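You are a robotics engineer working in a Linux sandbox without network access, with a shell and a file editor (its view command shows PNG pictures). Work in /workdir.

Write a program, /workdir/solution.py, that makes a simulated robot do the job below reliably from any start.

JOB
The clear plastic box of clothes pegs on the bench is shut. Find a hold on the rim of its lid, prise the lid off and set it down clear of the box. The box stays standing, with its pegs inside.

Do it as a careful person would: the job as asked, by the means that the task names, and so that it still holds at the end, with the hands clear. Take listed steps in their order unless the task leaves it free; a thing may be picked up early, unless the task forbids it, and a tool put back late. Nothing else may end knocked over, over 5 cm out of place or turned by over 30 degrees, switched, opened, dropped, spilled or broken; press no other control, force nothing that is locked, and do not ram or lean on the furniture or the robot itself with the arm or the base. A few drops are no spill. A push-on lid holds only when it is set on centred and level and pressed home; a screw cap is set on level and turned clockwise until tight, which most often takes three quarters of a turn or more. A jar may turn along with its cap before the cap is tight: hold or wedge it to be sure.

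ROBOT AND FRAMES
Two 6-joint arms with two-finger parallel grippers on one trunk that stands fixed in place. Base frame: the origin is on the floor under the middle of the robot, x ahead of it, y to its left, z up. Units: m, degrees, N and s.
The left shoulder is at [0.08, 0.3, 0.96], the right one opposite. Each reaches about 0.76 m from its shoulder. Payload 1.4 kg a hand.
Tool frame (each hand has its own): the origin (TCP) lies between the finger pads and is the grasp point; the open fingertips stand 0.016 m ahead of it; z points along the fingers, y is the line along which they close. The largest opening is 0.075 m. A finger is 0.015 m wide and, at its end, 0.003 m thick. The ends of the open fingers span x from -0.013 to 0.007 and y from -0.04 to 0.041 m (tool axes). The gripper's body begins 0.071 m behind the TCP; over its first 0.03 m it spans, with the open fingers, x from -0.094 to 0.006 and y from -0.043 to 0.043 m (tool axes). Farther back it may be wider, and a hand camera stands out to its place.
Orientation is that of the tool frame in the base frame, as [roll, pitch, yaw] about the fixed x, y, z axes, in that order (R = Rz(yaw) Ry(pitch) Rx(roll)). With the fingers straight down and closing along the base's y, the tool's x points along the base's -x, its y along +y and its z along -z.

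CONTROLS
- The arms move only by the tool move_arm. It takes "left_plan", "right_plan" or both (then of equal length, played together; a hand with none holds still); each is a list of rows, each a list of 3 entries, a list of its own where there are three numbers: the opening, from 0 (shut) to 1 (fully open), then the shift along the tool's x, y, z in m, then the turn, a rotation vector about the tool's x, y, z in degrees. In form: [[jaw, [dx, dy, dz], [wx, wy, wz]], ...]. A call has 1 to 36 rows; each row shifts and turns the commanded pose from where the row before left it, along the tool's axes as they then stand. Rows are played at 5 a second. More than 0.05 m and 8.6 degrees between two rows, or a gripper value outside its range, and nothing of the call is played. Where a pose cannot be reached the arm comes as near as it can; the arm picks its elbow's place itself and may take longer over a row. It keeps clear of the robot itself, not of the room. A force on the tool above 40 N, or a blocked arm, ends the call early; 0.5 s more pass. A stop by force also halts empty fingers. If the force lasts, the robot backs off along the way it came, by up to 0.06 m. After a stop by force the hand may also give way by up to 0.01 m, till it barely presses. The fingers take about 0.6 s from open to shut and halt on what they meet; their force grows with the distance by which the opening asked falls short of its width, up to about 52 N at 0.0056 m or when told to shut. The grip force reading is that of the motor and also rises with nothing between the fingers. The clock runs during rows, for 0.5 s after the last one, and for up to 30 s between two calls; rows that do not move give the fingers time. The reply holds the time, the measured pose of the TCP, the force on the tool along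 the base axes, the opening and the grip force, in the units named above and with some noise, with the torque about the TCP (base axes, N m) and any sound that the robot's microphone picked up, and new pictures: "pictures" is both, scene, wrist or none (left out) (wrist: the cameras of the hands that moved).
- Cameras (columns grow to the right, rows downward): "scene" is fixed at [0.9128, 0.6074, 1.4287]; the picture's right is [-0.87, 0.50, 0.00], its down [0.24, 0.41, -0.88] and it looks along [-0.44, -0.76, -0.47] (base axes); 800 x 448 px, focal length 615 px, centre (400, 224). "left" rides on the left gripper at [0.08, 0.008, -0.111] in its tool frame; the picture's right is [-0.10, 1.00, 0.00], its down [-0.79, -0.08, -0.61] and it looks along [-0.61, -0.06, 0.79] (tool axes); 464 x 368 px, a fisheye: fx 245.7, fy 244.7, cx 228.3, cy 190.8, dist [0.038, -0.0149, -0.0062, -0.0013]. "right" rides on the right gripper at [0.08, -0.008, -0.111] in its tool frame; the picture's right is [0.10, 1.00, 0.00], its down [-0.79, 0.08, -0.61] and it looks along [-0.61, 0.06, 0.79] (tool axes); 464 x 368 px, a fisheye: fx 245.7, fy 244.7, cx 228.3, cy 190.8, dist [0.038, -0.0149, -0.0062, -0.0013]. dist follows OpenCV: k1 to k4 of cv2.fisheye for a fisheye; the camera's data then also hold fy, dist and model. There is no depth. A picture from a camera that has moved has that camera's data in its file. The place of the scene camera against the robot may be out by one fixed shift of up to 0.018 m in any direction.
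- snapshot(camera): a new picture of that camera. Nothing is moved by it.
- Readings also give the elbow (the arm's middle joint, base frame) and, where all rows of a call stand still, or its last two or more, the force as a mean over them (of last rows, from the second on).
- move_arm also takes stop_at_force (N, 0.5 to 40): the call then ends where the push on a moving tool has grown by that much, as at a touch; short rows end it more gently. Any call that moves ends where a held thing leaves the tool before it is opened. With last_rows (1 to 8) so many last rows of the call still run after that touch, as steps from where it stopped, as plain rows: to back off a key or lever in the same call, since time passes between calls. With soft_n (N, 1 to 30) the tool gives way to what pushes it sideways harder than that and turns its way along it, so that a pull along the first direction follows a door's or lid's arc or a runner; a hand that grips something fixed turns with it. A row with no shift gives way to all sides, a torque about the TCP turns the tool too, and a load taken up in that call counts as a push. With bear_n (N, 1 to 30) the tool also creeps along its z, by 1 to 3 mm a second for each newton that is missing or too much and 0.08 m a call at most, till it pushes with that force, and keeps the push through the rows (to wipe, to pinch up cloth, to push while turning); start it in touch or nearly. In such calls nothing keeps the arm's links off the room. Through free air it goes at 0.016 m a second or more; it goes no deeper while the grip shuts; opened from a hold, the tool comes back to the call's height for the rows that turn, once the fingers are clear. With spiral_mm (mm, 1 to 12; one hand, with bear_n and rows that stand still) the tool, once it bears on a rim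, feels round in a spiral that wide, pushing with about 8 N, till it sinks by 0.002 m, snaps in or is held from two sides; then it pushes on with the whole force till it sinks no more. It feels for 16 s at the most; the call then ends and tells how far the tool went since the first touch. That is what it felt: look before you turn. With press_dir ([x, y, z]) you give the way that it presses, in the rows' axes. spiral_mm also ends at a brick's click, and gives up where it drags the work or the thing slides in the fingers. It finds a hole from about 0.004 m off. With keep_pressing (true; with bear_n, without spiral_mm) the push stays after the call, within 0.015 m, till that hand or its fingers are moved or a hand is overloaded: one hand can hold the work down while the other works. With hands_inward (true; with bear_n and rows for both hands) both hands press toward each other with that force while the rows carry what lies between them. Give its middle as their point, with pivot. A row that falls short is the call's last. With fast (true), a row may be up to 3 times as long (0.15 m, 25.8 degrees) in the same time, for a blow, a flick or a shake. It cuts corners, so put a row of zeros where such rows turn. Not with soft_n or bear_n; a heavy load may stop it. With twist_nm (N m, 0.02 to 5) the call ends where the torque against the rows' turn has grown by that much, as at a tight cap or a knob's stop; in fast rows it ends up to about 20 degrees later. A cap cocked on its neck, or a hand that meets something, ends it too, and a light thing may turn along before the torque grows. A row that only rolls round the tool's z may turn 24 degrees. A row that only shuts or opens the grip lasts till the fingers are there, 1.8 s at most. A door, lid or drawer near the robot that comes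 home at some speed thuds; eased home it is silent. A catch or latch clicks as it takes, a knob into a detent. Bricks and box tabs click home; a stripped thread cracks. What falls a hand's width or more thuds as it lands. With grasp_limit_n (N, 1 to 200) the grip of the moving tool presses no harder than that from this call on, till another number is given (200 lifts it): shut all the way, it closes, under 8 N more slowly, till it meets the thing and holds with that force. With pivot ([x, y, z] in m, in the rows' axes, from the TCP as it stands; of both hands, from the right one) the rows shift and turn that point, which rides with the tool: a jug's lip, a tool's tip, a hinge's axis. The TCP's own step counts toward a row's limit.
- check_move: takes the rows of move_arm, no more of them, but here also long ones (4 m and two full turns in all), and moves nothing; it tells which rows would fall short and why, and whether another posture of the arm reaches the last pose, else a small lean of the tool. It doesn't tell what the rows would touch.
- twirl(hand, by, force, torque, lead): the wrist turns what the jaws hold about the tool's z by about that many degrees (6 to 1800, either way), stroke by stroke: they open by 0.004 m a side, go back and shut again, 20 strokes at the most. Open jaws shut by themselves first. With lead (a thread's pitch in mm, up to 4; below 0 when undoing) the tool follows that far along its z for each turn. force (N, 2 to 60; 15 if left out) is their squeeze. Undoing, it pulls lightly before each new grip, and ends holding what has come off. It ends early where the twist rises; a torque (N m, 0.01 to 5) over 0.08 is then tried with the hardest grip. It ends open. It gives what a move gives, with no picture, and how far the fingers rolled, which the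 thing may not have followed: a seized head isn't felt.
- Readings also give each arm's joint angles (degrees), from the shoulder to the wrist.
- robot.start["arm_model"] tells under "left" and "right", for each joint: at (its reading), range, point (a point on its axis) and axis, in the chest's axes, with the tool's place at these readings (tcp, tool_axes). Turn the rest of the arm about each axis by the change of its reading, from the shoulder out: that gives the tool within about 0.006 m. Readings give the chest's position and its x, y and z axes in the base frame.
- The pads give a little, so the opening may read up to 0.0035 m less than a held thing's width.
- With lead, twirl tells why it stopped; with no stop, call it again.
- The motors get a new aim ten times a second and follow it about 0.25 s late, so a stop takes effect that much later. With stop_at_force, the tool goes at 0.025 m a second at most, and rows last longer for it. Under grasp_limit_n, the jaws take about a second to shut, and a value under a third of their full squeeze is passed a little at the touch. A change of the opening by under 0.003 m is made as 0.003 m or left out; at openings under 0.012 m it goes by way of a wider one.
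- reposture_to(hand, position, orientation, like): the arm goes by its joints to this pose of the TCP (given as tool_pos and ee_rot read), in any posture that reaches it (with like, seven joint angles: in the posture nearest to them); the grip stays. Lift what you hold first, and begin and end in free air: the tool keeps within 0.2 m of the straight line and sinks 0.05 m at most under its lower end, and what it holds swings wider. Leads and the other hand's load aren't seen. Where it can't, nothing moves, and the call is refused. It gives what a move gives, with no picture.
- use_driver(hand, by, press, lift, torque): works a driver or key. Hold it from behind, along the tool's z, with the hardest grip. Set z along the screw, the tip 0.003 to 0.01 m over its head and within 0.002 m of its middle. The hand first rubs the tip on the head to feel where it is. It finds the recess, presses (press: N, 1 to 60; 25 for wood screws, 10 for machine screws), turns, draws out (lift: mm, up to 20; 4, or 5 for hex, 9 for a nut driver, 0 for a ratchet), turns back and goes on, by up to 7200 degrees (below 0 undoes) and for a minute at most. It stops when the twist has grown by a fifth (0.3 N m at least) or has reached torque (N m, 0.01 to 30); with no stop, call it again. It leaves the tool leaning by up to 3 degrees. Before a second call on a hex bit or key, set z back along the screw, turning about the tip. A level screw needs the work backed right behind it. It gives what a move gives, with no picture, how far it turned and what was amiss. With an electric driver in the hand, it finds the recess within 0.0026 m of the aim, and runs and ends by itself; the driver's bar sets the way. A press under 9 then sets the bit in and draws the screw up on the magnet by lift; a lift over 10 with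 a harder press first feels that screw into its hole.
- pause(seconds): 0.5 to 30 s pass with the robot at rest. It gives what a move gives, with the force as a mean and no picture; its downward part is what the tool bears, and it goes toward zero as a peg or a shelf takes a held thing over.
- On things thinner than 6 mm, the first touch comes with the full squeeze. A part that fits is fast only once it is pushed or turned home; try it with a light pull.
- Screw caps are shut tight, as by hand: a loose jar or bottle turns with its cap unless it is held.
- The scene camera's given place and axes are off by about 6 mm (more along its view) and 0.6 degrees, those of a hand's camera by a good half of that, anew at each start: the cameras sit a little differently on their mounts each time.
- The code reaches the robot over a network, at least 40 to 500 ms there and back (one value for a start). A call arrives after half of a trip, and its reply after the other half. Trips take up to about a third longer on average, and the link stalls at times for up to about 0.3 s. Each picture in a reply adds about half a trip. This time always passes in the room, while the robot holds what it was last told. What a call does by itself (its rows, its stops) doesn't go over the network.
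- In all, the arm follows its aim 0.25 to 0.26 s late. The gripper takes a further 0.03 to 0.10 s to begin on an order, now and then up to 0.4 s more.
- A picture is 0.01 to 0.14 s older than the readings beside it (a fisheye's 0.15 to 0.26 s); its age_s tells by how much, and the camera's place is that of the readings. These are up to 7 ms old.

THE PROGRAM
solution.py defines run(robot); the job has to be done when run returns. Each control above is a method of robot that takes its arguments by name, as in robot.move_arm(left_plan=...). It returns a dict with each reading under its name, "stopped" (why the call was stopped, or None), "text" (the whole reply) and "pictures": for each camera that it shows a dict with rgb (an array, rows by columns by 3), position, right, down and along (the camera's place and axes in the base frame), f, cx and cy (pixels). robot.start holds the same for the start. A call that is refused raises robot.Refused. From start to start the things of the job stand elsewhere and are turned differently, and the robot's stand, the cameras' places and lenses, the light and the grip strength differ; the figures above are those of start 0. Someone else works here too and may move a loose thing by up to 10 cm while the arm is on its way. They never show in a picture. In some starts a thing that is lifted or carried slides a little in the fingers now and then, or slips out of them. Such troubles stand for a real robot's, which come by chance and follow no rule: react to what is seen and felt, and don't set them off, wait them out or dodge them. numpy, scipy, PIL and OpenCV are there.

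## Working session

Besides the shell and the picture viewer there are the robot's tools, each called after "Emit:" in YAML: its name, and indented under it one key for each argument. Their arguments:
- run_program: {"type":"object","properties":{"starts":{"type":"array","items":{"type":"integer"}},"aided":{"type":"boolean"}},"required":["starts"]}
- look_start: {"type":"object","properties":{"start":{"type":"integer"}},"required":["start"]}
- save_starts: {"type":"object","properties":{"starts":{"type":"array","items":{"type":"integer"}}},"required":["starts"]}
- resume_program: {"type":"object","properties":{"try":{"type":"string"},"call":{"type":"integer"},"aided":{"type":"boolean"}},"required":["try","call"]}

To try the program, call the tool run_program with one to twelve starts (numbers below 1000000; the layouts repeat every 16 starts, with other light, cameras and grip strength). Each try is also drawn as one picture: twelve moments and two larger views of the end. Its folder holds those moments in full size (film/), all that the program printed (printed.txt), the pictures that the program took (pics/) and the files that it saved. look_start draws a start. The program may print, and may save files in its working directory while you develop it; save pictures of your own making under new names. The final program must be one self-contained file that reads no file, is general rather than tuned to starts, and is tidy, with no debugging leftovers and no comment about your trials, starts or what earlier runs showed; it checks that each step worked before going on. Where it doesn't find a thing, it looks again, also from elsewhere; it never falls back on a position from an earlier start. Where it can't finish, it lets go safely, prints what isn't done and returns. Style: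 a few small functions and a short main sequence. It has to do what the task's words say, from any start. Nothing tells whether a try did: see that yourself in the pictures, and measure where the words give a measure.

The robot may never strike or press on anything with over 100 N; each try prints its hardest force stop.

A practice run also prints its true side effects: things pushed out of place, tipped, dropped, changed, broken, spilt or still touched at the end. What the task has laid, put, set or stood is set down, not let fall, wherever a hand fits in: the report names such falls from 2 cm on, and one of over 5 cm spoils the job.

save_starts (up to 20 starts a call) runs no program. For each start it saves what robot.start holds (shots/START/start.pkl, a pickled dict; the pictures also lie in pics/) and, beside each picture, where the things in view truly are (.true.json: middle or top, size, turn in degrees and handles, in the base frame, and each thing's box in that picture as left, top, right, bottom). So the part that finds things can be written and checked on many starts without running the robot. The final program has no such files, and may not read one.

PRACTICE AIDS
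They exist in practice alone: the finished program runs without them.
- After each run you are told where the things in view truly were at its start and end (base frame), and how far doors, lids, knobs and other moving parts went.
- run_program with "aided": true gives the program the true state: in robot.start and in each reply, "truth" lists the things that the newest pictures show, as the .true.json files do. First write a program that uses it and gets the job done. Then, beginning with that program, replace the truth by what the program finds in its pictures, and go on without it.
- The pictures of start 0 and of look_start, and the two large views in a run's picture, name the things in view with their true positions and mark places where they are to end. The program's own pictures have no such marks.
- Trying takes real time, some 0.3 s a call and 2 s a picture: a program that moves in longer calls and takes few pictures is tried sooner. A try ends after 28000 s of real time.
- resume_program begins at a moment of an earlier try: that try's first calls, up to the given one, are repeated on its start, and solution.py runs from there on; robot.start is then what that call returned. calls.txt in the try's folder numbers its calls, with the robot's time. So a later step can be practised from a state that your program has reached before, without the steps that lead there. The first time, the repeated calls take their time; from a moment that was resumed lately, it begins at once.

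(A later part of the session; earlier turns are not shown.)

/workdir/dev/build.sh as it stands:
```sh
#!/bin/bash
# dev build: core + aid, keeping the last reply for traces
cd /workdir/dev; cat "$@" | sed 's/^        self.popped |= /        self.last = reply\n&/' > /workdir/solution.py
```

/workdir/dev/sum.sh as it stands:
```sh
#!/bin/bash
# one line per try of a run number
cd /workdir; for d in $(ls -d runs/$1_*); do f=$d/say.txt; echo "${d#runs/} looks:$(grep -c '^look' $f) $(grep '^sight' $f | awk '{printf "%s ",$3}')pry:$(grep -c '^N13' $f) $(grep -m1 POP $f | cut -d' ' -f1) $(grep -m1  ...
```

Emit:
run_program:
  starts: [20000,20001,20002,20003,20004,20005,20006,20007]

```text
start 20000: the program ran to its end; ended at 72 s after 41 calls; force stops 0; side effects: none; picture: runs/035_start20000/film.png
truly, at the start (base frame, m): storage box middle [0.609, -0.072, 0.897], turned 122.0 degrees; peg jaw middle [0.591, -0.144, 0.844], turned to -0.0 degrees (shut 0.0, open 14.0); clothes peg middle [0.591, -0.137, 0.844], turned -145.0 degrees; peg jaw middle [0.583, -0.12, 0.844], turned to -0.0 degrees (shut 0.0, open 14.0); clothes peg middle [0.584, -0.113, 0.844], turned -147.0 degrees; peg jaw middle [0.568, -0.101, 0.844], turned to -0.0 degrees (shut 0.0, open 14.0); clothes peg middle [0.569, -0.094, 0.844], turned -149.0 degrees; peg jaw middle [0.552, -0.082, 0.844], turned to -0.0 degrees (shut 0.0, open 14.0); clothes peg middle [0.554, -0.075, 0.844], turned -151.0 degrees; peg jaw middle [0.545, -0.059, 0.844], turned to -0.0 degrees (shut 0.0, open 14.0); clothes peg middle [0.546, -0.052, 0.844], turned -153.0 degrees; storage box lid middle [0.609, -0.072, 0.96], turned 122.0 degrees; peg jaw middle [0.674, -0.092, 0.844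], turned to -0.0 degrees (shut 0.0, open 14.0); peg jaw middle [0.659, -0.074, 0.844], turned to -0.0 degrees (shut 0.0, open 14.0); clothes peg middle [0.675, -0.086, 0.844], turned -152.0 degrees; clothes peg middle [0.66, -0.067, 0.844], turned -145.0 degrees
truly, at the end (base frame, m): storage box middle [0.603, -0.068, 0.897], turned 114.0 degrees; storage box lid middle [0.6, 0.272, 0.842], turned -179.0 degrees; peg jaw middle [0.574, -0.137, 0.844], turned to -0.0 degrees (shut 0.0, open 14.0); clothes peg middle [0.576, -0.13, 0.844], turned -153.0 degrees; peg jaw middle [0.57, -0.112, 0.844], turned to -0.0 degrees (shut 0.0, open 14.0); clothes peg middle [0.572, -0.105, 0.844], turned -156.0 degrees; peg jaw middle [0.558, -0.091, 0.844], turned to -0.0 degrees (shut 0.0, open 14.0); clothes peg middle [0.56, -0.084, 0.844], turned -157.0 degrees; peg jaw middle [0.545, -0.07, 0.844], turned to -0.0 degrees (shut 0.0, open 14.0); clothes peg middle [0.547, -0.063, 0.844], turned -160.0 degrees; peg jaw middle [0.541, -0.045, 0.844], turned to -0.0 degrees (shut 0.0, open 14.0); clothes peg middle [0.543, -0.038, 0.844], turned -162.0 degrees
truly, parts that move: peg jaw turns from 0 (shut) to 14 (open) degrees: -0 at the start, -0 to -0 on the way, -0 at the end; peg jaw turns from 0 (shut) to 14 (open) degrees: -0 at the start, -0 to -0 on the way, -0 at the end; peg jaw turns from 0 (shut) to 14 (open) degrees: -0 at the start, -0 to -0 on the way, -0 at the end; peg jaw turns from 0 (shut) to 14 (open) degrees: -0 at the start, -0 to -0 on the way, -0 at the end; peg jaw turns from 0 (shut) to 14 (open) degrees: -0 at the start, -0 to -0 on the way, -0 at the end; peg jaw turns from 0 (shut) to 14 (open) degrees: -0 at the start, -0 to -0 on the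 way, -0 at the end; peg jaw turns from 0 (shut) to 14 (open) degrees: -0 at the start, -0 to -0 on the way, -0 at the end; peg jaw turns from 0 (shut) to 14 (open) degrees: -0 at the start, -0 to -0 on the way, -0 at the end
Done: the lid lies on the bench, clear of the box.

start 20001: the program ran to its end; ended at 72 s after 38 calls; force stops 0; side effects: none; picture: runs/035_start20001/film.png
truly, at the start (base frame, m): storage box middle [0.616, 0.006, 0.897], turned -15.0 degrees; peg jaw middle [0.58, 0.071, 0.844], turned to -0.0 degrees (shut 0.0, open 14.0); clothes peg middle [0.585, 0.065, 0.844], turned 78.0 degrees; peg jaw middle [0.602, 0.059, 0.844], turned to -0.0 degrees (shut 0.0, open 14.0); peg jaw middle [0.555, -0.023, 0.844], turned to -0.0 degrees (shut 0.0, open 14.0); clothes peg middle [0.558, -0.029, 0.844], turned 72.0 degrees; clothes peg middle [0.606, 0.053, 0.844], turned 76.0 degrees; peg jaw middle [0.578, -0.027, 0.844], turned to -0.0 degrees (shut 0.0, open 14.0); clothes peg middle [0.583, -0.033, 0.844], turned 78.0 degrees; peg jaw middle [0.626, 0.055, 0.844], turned to -0.0 degrees (shut 0.0, open 14.0); peg jaw middle [0.602, -0.03, 0.844], turned to -0.0 degrees (shut 0.0, open 14.0); clothes peg middle [0.607, -0.036, 0.844], turned 76.0 degrees; clothes peg middle [0.63, 0.05, 0.844], turned 74.0 degrees; peg jaw middle [0.624, -0.042, 0.844], turned to -0.0 degrees (shut 0.0, open 14.0); clothes peg middle [0.628, -0.048, 0.844], turned 74.0 degrees; peg jaw middle [0.65, 0.052, 0.844], turned to -0.0 degrees (shut 0.0, open 14.0)
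truly, at the end (base frame, m): storage box middle [0.615, 0.001, 0.897], turned -10.0 degrees; storage box lid middle [0.656, -0.333, 0.842], turned -90.0 degrees; peg jaw middle [0.574, 0.063, 0.844], turned to -0.0 degrees (shut 0.0, open 14.0); clothes peg middle [0.579, 0.058, 0.844], turned 83.0 degrees; peg jaw middle [0.597, 0.053, 0.844], turned to -0.0 degrees (shut 0.0, open 14.0); peg jaw middle [0.556, -0.034, 0.844], turned to -0.0 degrees (shut 0.0, open 14.0); clothes peg middle [0.56, -0.04, 0.844], turned 76.0 degrees; clothes peg middle [0.601, 0.047, 0.844], turned 81.0 degrees
truly, parts that move: peg jaw turns from 0 (shut) to 14 (open) degrees: -0 at the start, -0 to -0 on the way, -0 at the end; peg jaw turns from 0 (shut) to 14 (open) degrees: -0 at the start, -0 to -0 on the way, -0 at the end; peg jaw turns from 0 (shut) to 14 (open) degrees: -0 at the start, -0 to -0 on the way, -0 at the end; peg jaw turns from 0 (shut) to 14 (open) degrees: -0 at the start, -0 to -0 on the way, -0 at the end; peg jaw turns from 0 (shut) to 14 (open) degrees: -0 at the start, -0 to -0 on the way, -0 at the end; peg jaw turns from 0 (shut) to 14 (open) degrees: -0 at the start, -0 to -0 on the way, -0 at the end; peg jaw turns from 0 (shut) to 14 (open) degrees: -0 at the start, -0 to -0 on the way, -0 at the end; peg jaw turns from 0 (shut) to 14 (open) degrees: -0 at the start, -0 to -0 on the way, -0 at the end
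Done: the lid lies on the bench, clear of the box.

start 20002: the program ran to its end; ended at 72 s after 38 calls; force stops 0; side effects: none; picture: runs/035_start20002/film.png
truly, at the start (base frame, m): storage box middle [0.59, 0.149, 0.897], turned 104.0 degrees; clothes peg middle [0.537, 0.188, 0.844], turned -171.0 degrees; peg jaw middle [0.533, 0.181, 0.844], turned to -0.0 degrees (shut 0.0, open 14.0); clothes peg middle [0.536, 0.163, 0.844], turned -169.0 degrees; peg jaw middle [0.533, 0.157, 0.844], turned to -0.0 degrees (shut 0.0, open 14.0); clothes peg middle [0.545, 0.14, 0.844], turned -167.0 degrees; peg jaw middle [0.542, 0.134, 0.844], turned to -0.0 degrees (shut 0.0, open 14.0); clothes peg middle [0.554, 0.118, 0.844], turned -165.0 degrees; clothes peg middle [0.623, 0.209, 0.844], turned -169.0 degrees; peg jaw middle [0.619, 0.203, 0.844], turned to -0.0 degrees (shut 0.0, open 14.0); peg jaw middle [0.551, 0.111, 0.844], turned to -0.0 degrees (shut 0.0, open 14.0); storage box lid middle [0.59, 0.149, 0.96], turned 104.0 degrees; clothes peg middle [0.632, 0.186, 0.844], turned -167.0 degrees; clothes peg middle [0.553, 0.093, 0.844], turned -163.0 degrees; peg jaw middle [0.628, 0.18, 0.844], turned to -0.0 degrees (shut 0.0, open 14.0); peg jaw middle [0.551, 0.086, 0.844], turned to -0.0 degrees (shut 0.0, open 14.0)
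truly, at the end (base frame, m): storage box middle [0.586, 0.134, 0.897], turned 97.0 degrees; clothes peg middle [0.537, 0.18, 0.844], turned -178.0 degrees; peg jaw middle [0.533, 0.174, 0.844], turned to -0.0 degrees (shut 0.0, open 14.0); clothes peg middle [0.534, 0.154, 0.844], turned -176.0 degrees; peg jaw middle [0.53, 0.149, 0.844], turned to -0.0 degrees (shut 0.0, open 14.0); clothes peg middle [0.54, 0.131, 0.844], turned -174.0 degrees; peg jaw middle [0.536, 0.125, 0.844], turned to -0.0 degrees (shut 0.0, open 14.0); clothes peg middle [0.546, 0.107, 0.844], turned -172.0 degrees; storage box lid middle [0.602, 0.497, 0.842], turned 171.0 degrees; clothes peg middle [0.626, 0.191, 0.844], turned -175.0 degrees; peg jaw middle [0.543, 0.101, 0.844], turned to -0.0 degrees (shut 0.0, open 14.0); peg jaw middle [0.622, 0.185, 0.844], turned to -0.0 degrees (shut 0.0, open 14.0); clothes peg middle [0.543, 0.083, 0.844], turned -170.0 degrees; clothes peg middle [0.632, 0.166, 0.844], turned -173.0 degrees; peg jaw middle [0.628, 0.16, 0.844], turned to -0.0 degrees (shut 0.0, open 14.0); peg jaw middle [0.54, 0.076, 0.844], turned to -0.0 degrees (shut 0.0, open 14.0)
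truly, parts that move: peg jaw turns from 0 (shut) to 14 (open) degrees: -0 at the start, -0 to -0 on the way, -0 at the end; peg jaw turns from 0 (shut) to 14 (open) degrees: -0 at the start, -0 to -0 on the way, -0 at the end; peg jaw turns from 0 (shut) to 14 (open) degrees: -0 at the start, -0 to -0 on the way, -0 at the end; peg jaw turns from 0 (shut) to 14 (open) degrees: -0 at the start, -0 to -0 on the way, -0 at the end; peg jaw turns from 0 (shut) to 14 (open) degrees: -0 at the start, -0 to -0 on the way, -0 at the end; peg jaw turns from 0 (shut) to 14 (open) degrees: -0 at the start, -0 to -0 on the way, -0 at the end; peg jaw turns from 0 (shut) to 14 (open) degrees: -0 at the start, -0 to -0 on the way, -0 at the end; peg jaw turns from 0 (shut) to 14 (open) degrees: -0 at the start, -0 to -0 on the way, -0 at the end
Done: the lid lies on the bench, clear of the box.

start 20003: the program ran to its end; ended at 68 s after 38 calls; force stops 0; side effects: none; picture: runs/035_start20003/film.png
truly, at the start (base frame, m): storage box middle [0.564, -0.076, 0.897], turned -11.0 degrees; peg jaw middle [0.505, -0.109, 0.844], turned to -0.0 degrees (shut 0.0, open 14.0); clothes peg middle [0.509, -0.115, 0.844], turned 75.0 degrees; peg jaw middle [0.528, -0.112, 0.844], turned to -0.0 degrees (shut 0.0, open 14.0); clothes peg middle [0.533, -0.117, 0.844], turned 82.0 degrees; peg jaw middle [0.553, -0.113, 0.844], turned to -0.0 degrees (shut 0.0, open 14.0); clothes peg middle [0.557, -0.119, 0.844], turned 80.0 degrees; peg jaw middle [0.575, -0.124, 0.844], turned to -0.0 degrees (shut 0.0, open 14.0); clothes peg middle [0.58, -0.129, 0.844], turned 78.0 degrees; peg jaw middle [0.6, -0.125, 0.844], turned to -0.0 degrees (shut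 0.0, open 14.0); clothes peg middle [0.604, -0.131, 0.844], turned 76.0 degrees; storage box lid middle [0.564, -0.076, 0.96], turned -11.0 degrees; peg jaw middle [0.524, -0.014, 0.844], turned to -0.0 degrees (shut 0.0, open 14.0); peg jaw middle [0.547, -0.024, 0.844], turned to -0.0 degrees (shut 0.0, open 14.0); clothes peg middle [0.529, -0.019, 0.844], turned 82.0 degrees; clothes peg middle [0.551, -0.03, 0.844], turned 80.0 degrees
truly, at the end (base frame, m): storage box middle [0.555, -0.079, 0.897], turned -7.0 degrees; peg jaw middle [0.498, -0.116, 0.844], turned to -0.0 degrees (shut 0.0, open 14.0); clothes peg middle [0.503, -0.122, 0.844], turned 79.0 degrees; peg jaw middle [0.522, -0.117, 0.844], turned to -0.0 degrees (shut 0.0, open 14.0); clothes peg middle [0.527, -0.122, 0.844], turned 87.0 degrees; peg jaw middle [0.546, -0.117, 0.844], turned to -0.0 degrees (shut 0.0, open 14.0); clothes peg middle [0.551, -0.122, 0.844], turned 84.0 degrees; peg jaw middle [0.57, -0.126, 0.844], turned to -0.0 degrees (shut 0.0, open 14.0); storage box lid middle [0.642, -0.417, 0.842], turned -77.0 degrees; clothes peg middle [0.575, -0.131, 0.844], turned 82.0 degrees; peg jaw middle [0.595, -0.126, 0.844], turned to -0.0 degrees (shut 0.0, open 14.0); clothes peg middle [0.599, -0.132, 0.844], turned 80.0 degrees; peg jaw middle [0.512, -0.019, 0.844], turned to -0.0 degrees (shut 0.0, open 14.0); peg jaw middle [0.535, -0.028, 0.844], turned to -0.0 degrees (shut 0.0, open 14.0); clothes peg middle [0.517, -0.024, 0.844], turned 85.0 degrees; clothes peg middle [0.539, -0.033, 0.844], turned 83.0 degrees
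truly, parts that move: peg jaw turns from 0 (shut) to 14 (open) degrees: -0 at the start, -0 to -0 on the way, -0 at the end; peg jaw turns from 0 (shut) to 14 (open) degrees: -0 at the start, -0 to -0 on the way, -0 at the end; peg jaw turns from 0 (shut) to 14 (open) degrees: -0 at the start, -0 to -0 on the way, -0 at the end; peg jaw turns from 0 (shut) to 14 (open) degrees: -0 at the start, -0 to -0 on the way, -0 at the end; peg jaw turns from 0 (shut) to 14 (open) degrees: -0 at the start, -0 to -0 on the way, -0 at the end; peg jaw turns from 0 (shut) to 14 (open) degrees: -0 at the start, -0 to -0 on the way, -0 at the end; peg jaw turns from 0 (shut) to 14 (open) degrees: -0 at the start, -0 to -0 on the way, -0 at the end; peg jaw turns from 0 (shut) to 14 (open) degrees: -0 at the start, -0 to -0 on the way, -0 at the end
Done: the lid lies on the bench, clear of the box.

start 20004: the program ran to its end; ended at 69 s after 40 calls; force stops 0; side effects: none; picture: runs/035_start20004/film.png
truly, at the start (base frame, m): storage box middle [0.586, -0.089, 0.897], turned 112.0 degrees; peg jaw middle [0.556, -0.157, 0.844], turned to -0.0 degrees (shut 0.0, open 14.0); clothes peg middle [0.558, -0.15, 0.844], turned -155.0 degrees; peg jaw middle [0.552, -0.132, 0.844], turned to -0.0 degrees (shut 0.0, open 14.0); clothes peg middle [0.554, -0.125, 0.844], turned -157.0 degrees; peg jaw middle [0.54, -0.111, 0.844], turned to -0.0 degrees (shut 0.0, open 14.0); clothes peg middle [0.543, -0.104, 0.844], turned -159.0 degrees; peg jaw middle [0.528, -0.09, 0.844], turned to -0.0 degrees (shut 0.0, open 14.0); clothes peg middle [0.531, -0.083, 0.844], turned -161.0 degrees; peg jaw middle [0.525, -0.065, 0.844], turned to -0.0 degrees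 (shut 0.0, open 14.0); clothes peg middle [0.528, -0.058, 0.844], turned -163.0 degrees; storage box lid middle [0.586, -0.089, 0.96], turned 112.0 degrees; peg jaw middle [0.646, -0.12, 0.844], turned to -0.0 degrees (shut 0.0, open 14.0); clothes peg middle [0.649, -0.113, 0.844], turned -161.0 degrees; peg jaw middle [0.635, -0.099, 0.844], turned to -0.0 degrees (shut 0.0, open 14.0); clothes peg middle [0.637, -0.092, 0.844], turned -154.0 degrees
truly, at the end (base frame, m): storage box middle [0.584, -0.084, 0.897], turned 106.0 degrees; storage box lid middle [0.592, 0.284, 0.842], turned -176.0 degrees; peg jaw middle [0.543, -0.141, 0.844], turned to -0.0 degrees (shut 0.0, open 14.0); clothes peg middle [0.546, -0.135, 0.844], turned -162.0 degrees; peg jaw middle [0.544, -0.119, 0.844], turned to -0.0 degrees (shut 0.0, open 14.0); clothes peg middle [0.547, -0.113, 0.844], turned -164.0 degrees; peg jaw middle [0.536, -0.098, 0.844], turned to -0.0 degrees (shut 0.0, open 14.0); clothes peg middle [0.539, -0.092, 0.844], turned -166.0 degrees; peg jaw middle [0.527, -0.076, 0.844], turned to -0.0 degrees (shut 0.0, open 14.0); clothes peg middle [0.53, -0.07, 0.844], turned -168.0 degrees; peg jaw middle [0.526, -0.051, 0.844], turned to -0.0 degrees (shut 0.0, open 14.0); clothes peg middle [0.529, -0.045, 0.844], turned -170.0 degrees; peg jaw middle [0.64, -0.118, 0.844], turned to -0.0 degrees (shut 0.0, open 14.0); clothes peg middle [0.643, -0.112, 0.844], turned -167.0 degrees; peg jaw middle [0.632, -0.097, 0.844], turned to -0.0 degrees (shut 0.0, open 14.0); clothes peg middle [0.634, -0.09, 0.844], turned -162.0 degrees
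truly, parts that move: peg jaw turns from 0 (shut) to 14 (open) degrees: -0 at the start, -0 to -0 on the way, -0 at the end; peg jaw turns from 0 (shut) to 14 (open) degrees: -0 at the start, -0 to -0 on the way, -0 at the end; peg jaw turns from 0 (shut) to 14 (open) degrees: -0 at the start, -0 to -0 on the way, -0 at the end; peg jaw turns from 0 (shut) to 14 (open) degrees: -0 at the start, -0 to -0 on the way, -0 at the end; peg jaw turns from 0 (shut) to 14 (open) degrees: -0 at the start, -0 to -0 on the way, -0 at the end; peg jaw turns from 0 (shut) to 14 (open) degrees: -0 at the start, -0 to -0 on the way, -0 at the end; peg jaw turns from 0 (shut) to 14 (open) degrees: -0 at the start, -0 to -0 on the way, -0 at the end; peg jaw turns from 0 (shut) to 14 (open) degrees: -0 at the start, -0 to -0 on the way, -0 at the end
Done: the lid lies on the bench, clear of the box.

start 20005: the program ran to its end; ended at 66 s after 40 calls; force stops 0; side effects: none; picture: runs/035_start20005/film.png
truly, at the start (base frame, m): storage box middle [0.583, -0.004, 0.897], turned -119.0 degrees; peg jaw middle [0.57, 0.063, 0.844], turned to -0.0 degrees (shut 0.0, open 14.0); clothes peg middle [0.518, -0.025, 0.844], turned -32.0 degrees; clothes peg middle [0.563, 0.06, 0.844], turned -33.0 degrees; clothes peg middle [0.596, -0.069, 0.844], turned -34.0 degrees; peg jaw middle [0.525, -0.023, 0.844], turned to -0.0 degrees (shut 0.0, open 14.0); peg jaw middle [0.56, 0.041, 0.844], turned to -0.0 degrees (shut 0.0, open 14.0); peg jaw middle [0.602, -0.067, 0.844], turned to -0.0 degrees (shut 0.0, open 14.0); clothes peg middle [0.554, 0.038, 0.844], turned -26.0 degrees; clothes peg middle [0.527, -0.002, 0.844], turned -30.0 degrees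; peg jaw middle [0.551, 0.018, 0.844], turned to -0.0 degrees (shut 0.0, open 14.0); clothes peg middle [0.544, 0.015, 0.844], turned -28.0 degrees; clothes peg middle [0.613, -0.051, 0.844], turned -32.0 degrees; peg jaw middle [0.534, 0.0, 0.844], turned to -0.0 degrees (shut 0.0, open 14.0); peg jaw middle [0.619, -0.049, 0.844], turned to -0.0 degrees (shut 0.0, open 14.0); clothes peg middle [0.622, -0.028, 0.844], turned -30.0 degrees
truly, at the end (base frame, m): storage box middle [0.581, -0.003, 0.897], turned -112.0 degrees; storage box lid middle [0.626, -0.338, 0.842], turned 177.0 degrees; clothes peg middle [0.518, -0.033, 0.844], turned -24.0 degrees; peg jaw middle [0.557, 0.061, 0.844], turned to -0.0 degrees (shut 0.0, open 14.0); clothes peg middle [0.551, 0.058, 0.844], turned -25.0 degrees; peg jaw middle [0.524, -0.03, 0.844], turned to -0.0 degrees (shut 0.0, open 14.0); peg jaw middle [0.551, 0.038, 0.844], turned to -0.0 degrees (shut 0.0, open 14.0); clothes peg middle [0.602, -0.066, 0.844], turned -26.0 degrees; clothes peg middle [0.545, 0.035, 0.844], turned -18.0 degrees; clothes peg middle [0.524, -0.009, 0.844], turned -22.0 degrees; peg jaw middle [0.608, -0.063, 0.844], turned to -0.0 degrees (shut 0.0, open 14.0); peg jaw middle [0.531, -0.006, 0.844], turned to -0.0 degrees (shut 0.0, open 14.0)
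truly, parts that move: peg jaw turns from 0 (shut) to 14 (open) degrees: -0 at the start, -0 to -0 on the way, -0 at the end; peg jaw turns from 0 (shut) to 14 (open) degrees: -0 at the start, -0 to -0 on the way, -0 at the end; peg jaw turns from 0 (shut) to 14 (open) degrees: -0 at the start, -0 to -0 on the way, -0 at the end; peg jaw turns from 0 (shut) to 14 (open) degrees: -0 at the start, -0 to -0 on the way, -0 at the end; peg jaw turns from 0 (shut) to 14 (open) degrees: -0 at the start, -0 to -0 on the way, -0 at the end; peg jaw turns from 0 (shut) to 14 (open) degrees: -0 at the start, -0 to -0 on the way, -0 at the end; peg jaw turns from 0 (shut) to 14 (open) degrees: -0 at the start, -0 to -0 on the way, -0 at the end; peg jaw turns from 0 (shut) to 14 (open) degrees: -0 at the start, -0 to -0 on the way, -0 at the end
Done: the lid lies on the bench, clear of the box.

start 20006: the program ran to its end; ended at 73 s after 39 calls; force stops 0; side effects: none; picture: runs/035_start20006/film.png
truly, at the start (base frame, m): storage box middle [0.601, -0.016, 0.897], turned -70.0 degrees; clothes peg middle [0.575, -0.079, 0.844], turned 18.0 degrees; peg jaw middle [0.578, -0.073, 0.844], turned to -0.0 degrees (shut 0.0, open 14.0); clothes peg middle [0.564, -0.057, 0.844], turned 20.0 degrees; peg jaw middle [0.566, -0.051, 0.844], turned to -0.0 degrees (shut 0.0, open 14.0); clothes peg middle [0.561, -0.033, 0.844], turned 22.0 degrees; peg jaw middle [0.542, 0.017, 0.844], turned to -0.0 degrees (shut 0.0, open 14.0); peg jaw middle [0.563, -0.026, 0.844], turned to -0.0 degrees (shut 0.0, open 14.0); clothes peg middle [0.539, 0.01, 0.844], turned 17.0 degrees; clothes peg middle [0.55, -0.011, 0.844], turned 24.0 degrees;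 peg jaw middle [0.552, -0.004, 0.844], turned to -0.0 degrees (shut 0.0, open 14.0); peg jaw middle [0.633, 0.051, 0.844], turned to -0.0 degrees (shut 0.0, open 14.0); clothes peg middle [0.631, 0.044, 0.844], turned 23.0 degrees; storage box lid middle [0.601, -0.016, 0.96], turned -70.0 degrees; peg jaw middle [0.636, 0.026, 0.844], turned to -0.0 degrees (shut 0.0, open 14.0); clothes peg middle [0.658, -0.048, 0.844], turned 15.0 degrees
truly, at the end (base frame, m): storage box middle [0.604, -0.023, 0.897], turned -76.0 degrees; storage box lid middle [0.603, 0.31, 0.842], turned 2.0 degrees; clothes peg middle [0.57, -0.084, 0.844], turned 12.0 degrees; peg jaw middle [0.573, -0.078, 0.844], turned to -0.0 degrees (shut 0.0, open 14.0); clothes peg middle [0.561, -0.061, 0.844], turned 13.0 degrees; peg jaw middle [0.565, -0.055, 0.844], turned to -0.0 degrees (shut 0.0, open 14.0); peg jaw middle [0.547, 0.016, 0.844], turned to -0.0 degrees (shut 0.0, open 14.0); clothes peg middle [0.562, -0.037, 0.844], turned 16.0 degrees
truly, parts that move: peg jaw turns from 0 (shut) to 14 (open) degrees: -0 at the start, -0 to -0 on the way, -0 at the end; peg jaw turns from 0 (shut) to 14 (open) degrees: -0 at the start, -0 to -0 on the way, -0 at the end; peg jaw turns from 0 (shut) to 14 (open) degrees: -0 at the start, -0 to -0 on the way, -0 at the end; peg jaw turns from 0 (shut) to 14 (open) degrees: -0 at the start, -0 to -0 on the way, -0 at the end; peg jaw turns from 0 (shut) to 14 (open) degrees: -0 at the start, -0 to -0 on the way, -0 at the end; peg jaw turns from 0 (shut) to 14 (open) degrees: -0 at the start, -0 to -0 on the way, -0 at the end; peg jaw turns from 0 (shut) to 14 (open) degrees: -0 at the start, -0 to -0 on the way, -0 at the end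; peg jaw turns from 0 (shut) to 14 (open) degrees: -0 at the start, -0 to -0 on the way, -0 at the end
Done: the lid lies on the bench, clear of the box.

start 20007: the program ran to its end; ended at 69 s after 39 calls; force stops 0; side effects: none; picture: runs/035_start20007/film.png
truly, at the start (base frame, m): storage box middle [0.665, -0.1, 0.897], turned -93.0 degrees; clothes peg middle [0.616, -0.148, 0.844], turned -6.0 degrees; peg jaw middle [0.621, -0.143, 0.844], turned to -0.0 degrees (shut 0.0, open 14.0); clothes peg middle [0.614, -0.123, 0.844], turned -4.0 degrees; peg jaw middle [0.619, -0.118, 0.844], turned to -0.0 degrees (shut 0.0, open 14.0); clothes peg middle [0.622, -0.1, 0.844], turned -1.0 degrees; peg jaw middle [0.627, -0.094, 0.844], turned to -0.0 degrees (shut 0.0, open 14.0); clothes peg middle [0.62, -0.075, 0.844], turned 1.0 degrees; peg jaw middle [0.625, -0.07, 0.844], turned to -0.0 degrees (shut 0.0, open 14.0); clothes peg middle [0.618, -0.051, 0.844], turned -6.0 degrees; peg jaw middle [0.624, -0.046, 0.844], turned to -0.0 degrees (shut 0.0, open 14.0); storage box lid middle [0.665, -0.1, 0.96], turned -93.0 degrees; clothes peg middle [0.705, -0.152, 0.844], turned -8.0 degrees; peg jaw middle [0.71, -0.148, 0.844], turned to -0.0 degrees (shut 0.0, open 14.0); clothes peg middle [0.712, -0.129, 0.844], turned -6.0 degrees; peg jaw middle [0.717, -0.124, 0.844], turned to -0.0 degrees (shut 0.0, open 14.0)
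truly, at the end (base frame, m): storage box middle [0.652, -0.112, 0.897], turned -98.0 degrees; clothes peg middle [0.6, -0.156, 0.844], turned -10.0 degrees; peg jaw middle [0.605, -0.151, 0.844], turned to -0.0 degrees (shut 0.0, open 14.0); clothes peg middle [0.6, -0.132, 0.844], turned -8.0 degrees; storage box lid middle [0.646, 0.192, 0.842], turned 1.0 degrees; peg jaw middle [0.605, -0.127, 0.844], turned to -0.0 degrees (shut 0.0, open 14.0); clothes peg middle [0.61, -0.109, 0.844], turned -5.0 degrees; peg jaw middle [0.615, -0.104, 0.844], turned to -0.0 degrees (shut 0.0, open 14.0); clothes peg middle [0.61, -0.084, 0.844], turned -4.0 degrees; peg jaw middle [0.615, -0.078, 0.844], turned to -0.0 degrees (shut 0.0, open 14.0); clothes peg middle [0.688, -0.168, 0.844], turned -12.0 degrees
truly, parts that move: peg jaw turns from 0 (shut) to 14 (open) degrees: -0 at the start, -0 to -0 on the way, -0 at the end; peg jaw turns from 0 (shut) to 14 (open) degrees: -0 at the start, -0 to -0 on the way, -0 at the end; peg jaw turns from 0 (shut) to 14 (open) degrees: -0 at the start, -0 to -0 on the way, -0 at the end; peg jaw turns from 0 (shut) to 14 (open) degrees: -0 at the start, -0 to -0 on the way, -0 at the end; peg jaw turns from 0 (shut) to 14 (open) degrees: -0 at the start, -0 to -0 on the way, -0 at the end; peg jaw turns from 0 (shut) to 14 (open) degrees: -0 at the start, -0 to -0 on the way, -0 at the end; peg jaw turns from 0 (shut) to 14 (open) degrees: -0 at the start, -0 to -0 on the way, -0 at the end; peg jaw turns from 0 (shut) to 14 (open) degrees: -0 at the start, -0 to -0 on the way, -0 at the end
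Done: the lid lies on the bench, clear of the box.
```

```bash
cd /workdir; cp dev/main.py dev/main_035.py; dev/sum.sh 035
cat > dev/final.sh <<'EOF'
#!/bin/bash
# the final program: main.py without its log hooks
cd /workdir; grep -vE '^\s+(trace|say|keep|dump|log_look|log_sight|log_lid|log_near)\(' dev/main.py > solution.py; python3 -m py_compile solution.py && wc -l solution.py
EOF
chmod +x dev/final.sh; dev/final.sh
```

```text
035_start20000 looks:2 s0.80 s0.70 pry:1 N19 -31 [0. 0.] w0.184 left like:-0.05 gap 12.5 lid [599. 274. 837.] yaw 179 t1 s0.82 clear 0.088 
035_start20001 looks:2 s0.81 s0.65 pry:1 N19 9 [0. 0.] w0.236 right like:0.04 gap 12.5 lid [ 646. -344. 839.] yaw 91 t0 s0.81 clear 0.103 
035_start20002 looks:2 s0.84 s0.65 pry:1 N13 0 [ 0. -41.] like:-0.16 gap 12.6 lid [595. 525. 837.] yaw 173 t2 s0.71 clear 0.130 
035_start20003 looks:2 s0.81 s0.66 pry:1 N19 0 [0. 0.] w0.236 right like:-0.0 gap 13.0 lid [ 632. -429. 843.] yaw 103 t1 s0.53 clear 0.120 
035_start20004 looks:2 s0.83 s0.69 pry:1 N19 -24 [0. 0.] w0.184 left like:-0.01 gap 12.7 lid [600. 295. 845.] yaw 4 t1 s0.85 clear 0.134 
035_start20005 looks:2 s0.75 s0.69 pry:1 N13 21 [0. 0.] w0.184 right like:-0.16 gap 12.6 lid [ 634. -362. 840.] yaw 173 t1 s0.81 clear 0.092 
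035_start20006 looks:2 s0.83 s0.70 pry:1 N19 -17 [0. 0.] w0.184 left like:-0.12 gap 12.9 lid [600. 318. 841.] yaw 6 t1 s0.72 clear 0.101 
035_start20007 looks:2 s0.84 s0.73 pry:1 N19 0 [-40. 0.] like:-0.06 gap 12.7 lid [662. 189. 833.] yaw 1 t4 s0.73 clear 0.075 
835 solution.py
```

View /workdir/runs/035_start20002/film.png

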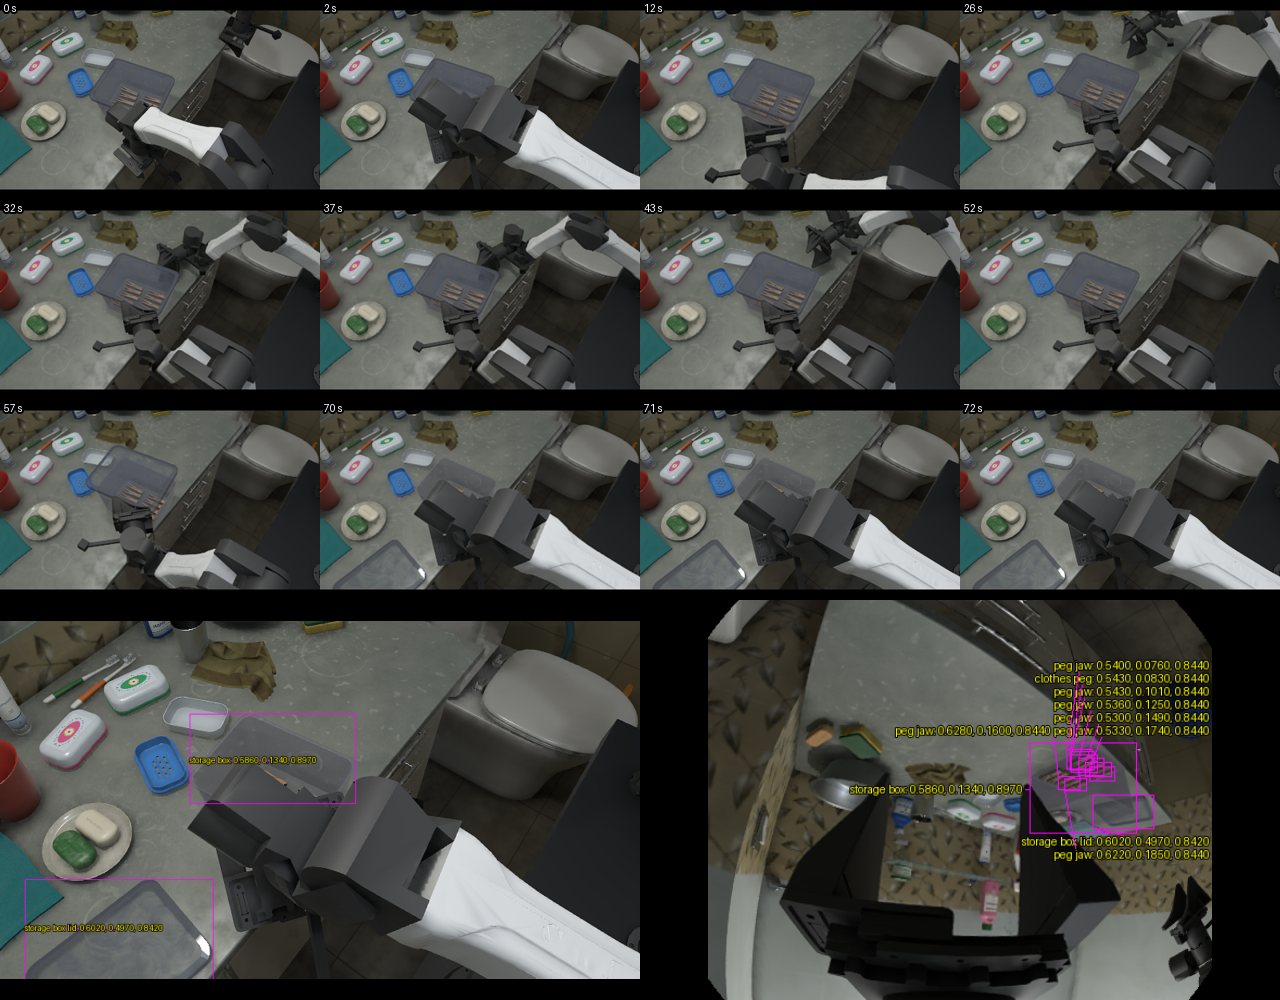

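```bash
cd /workdir && dev/build.sh main.py aid.py
```

```text
(no output)
```

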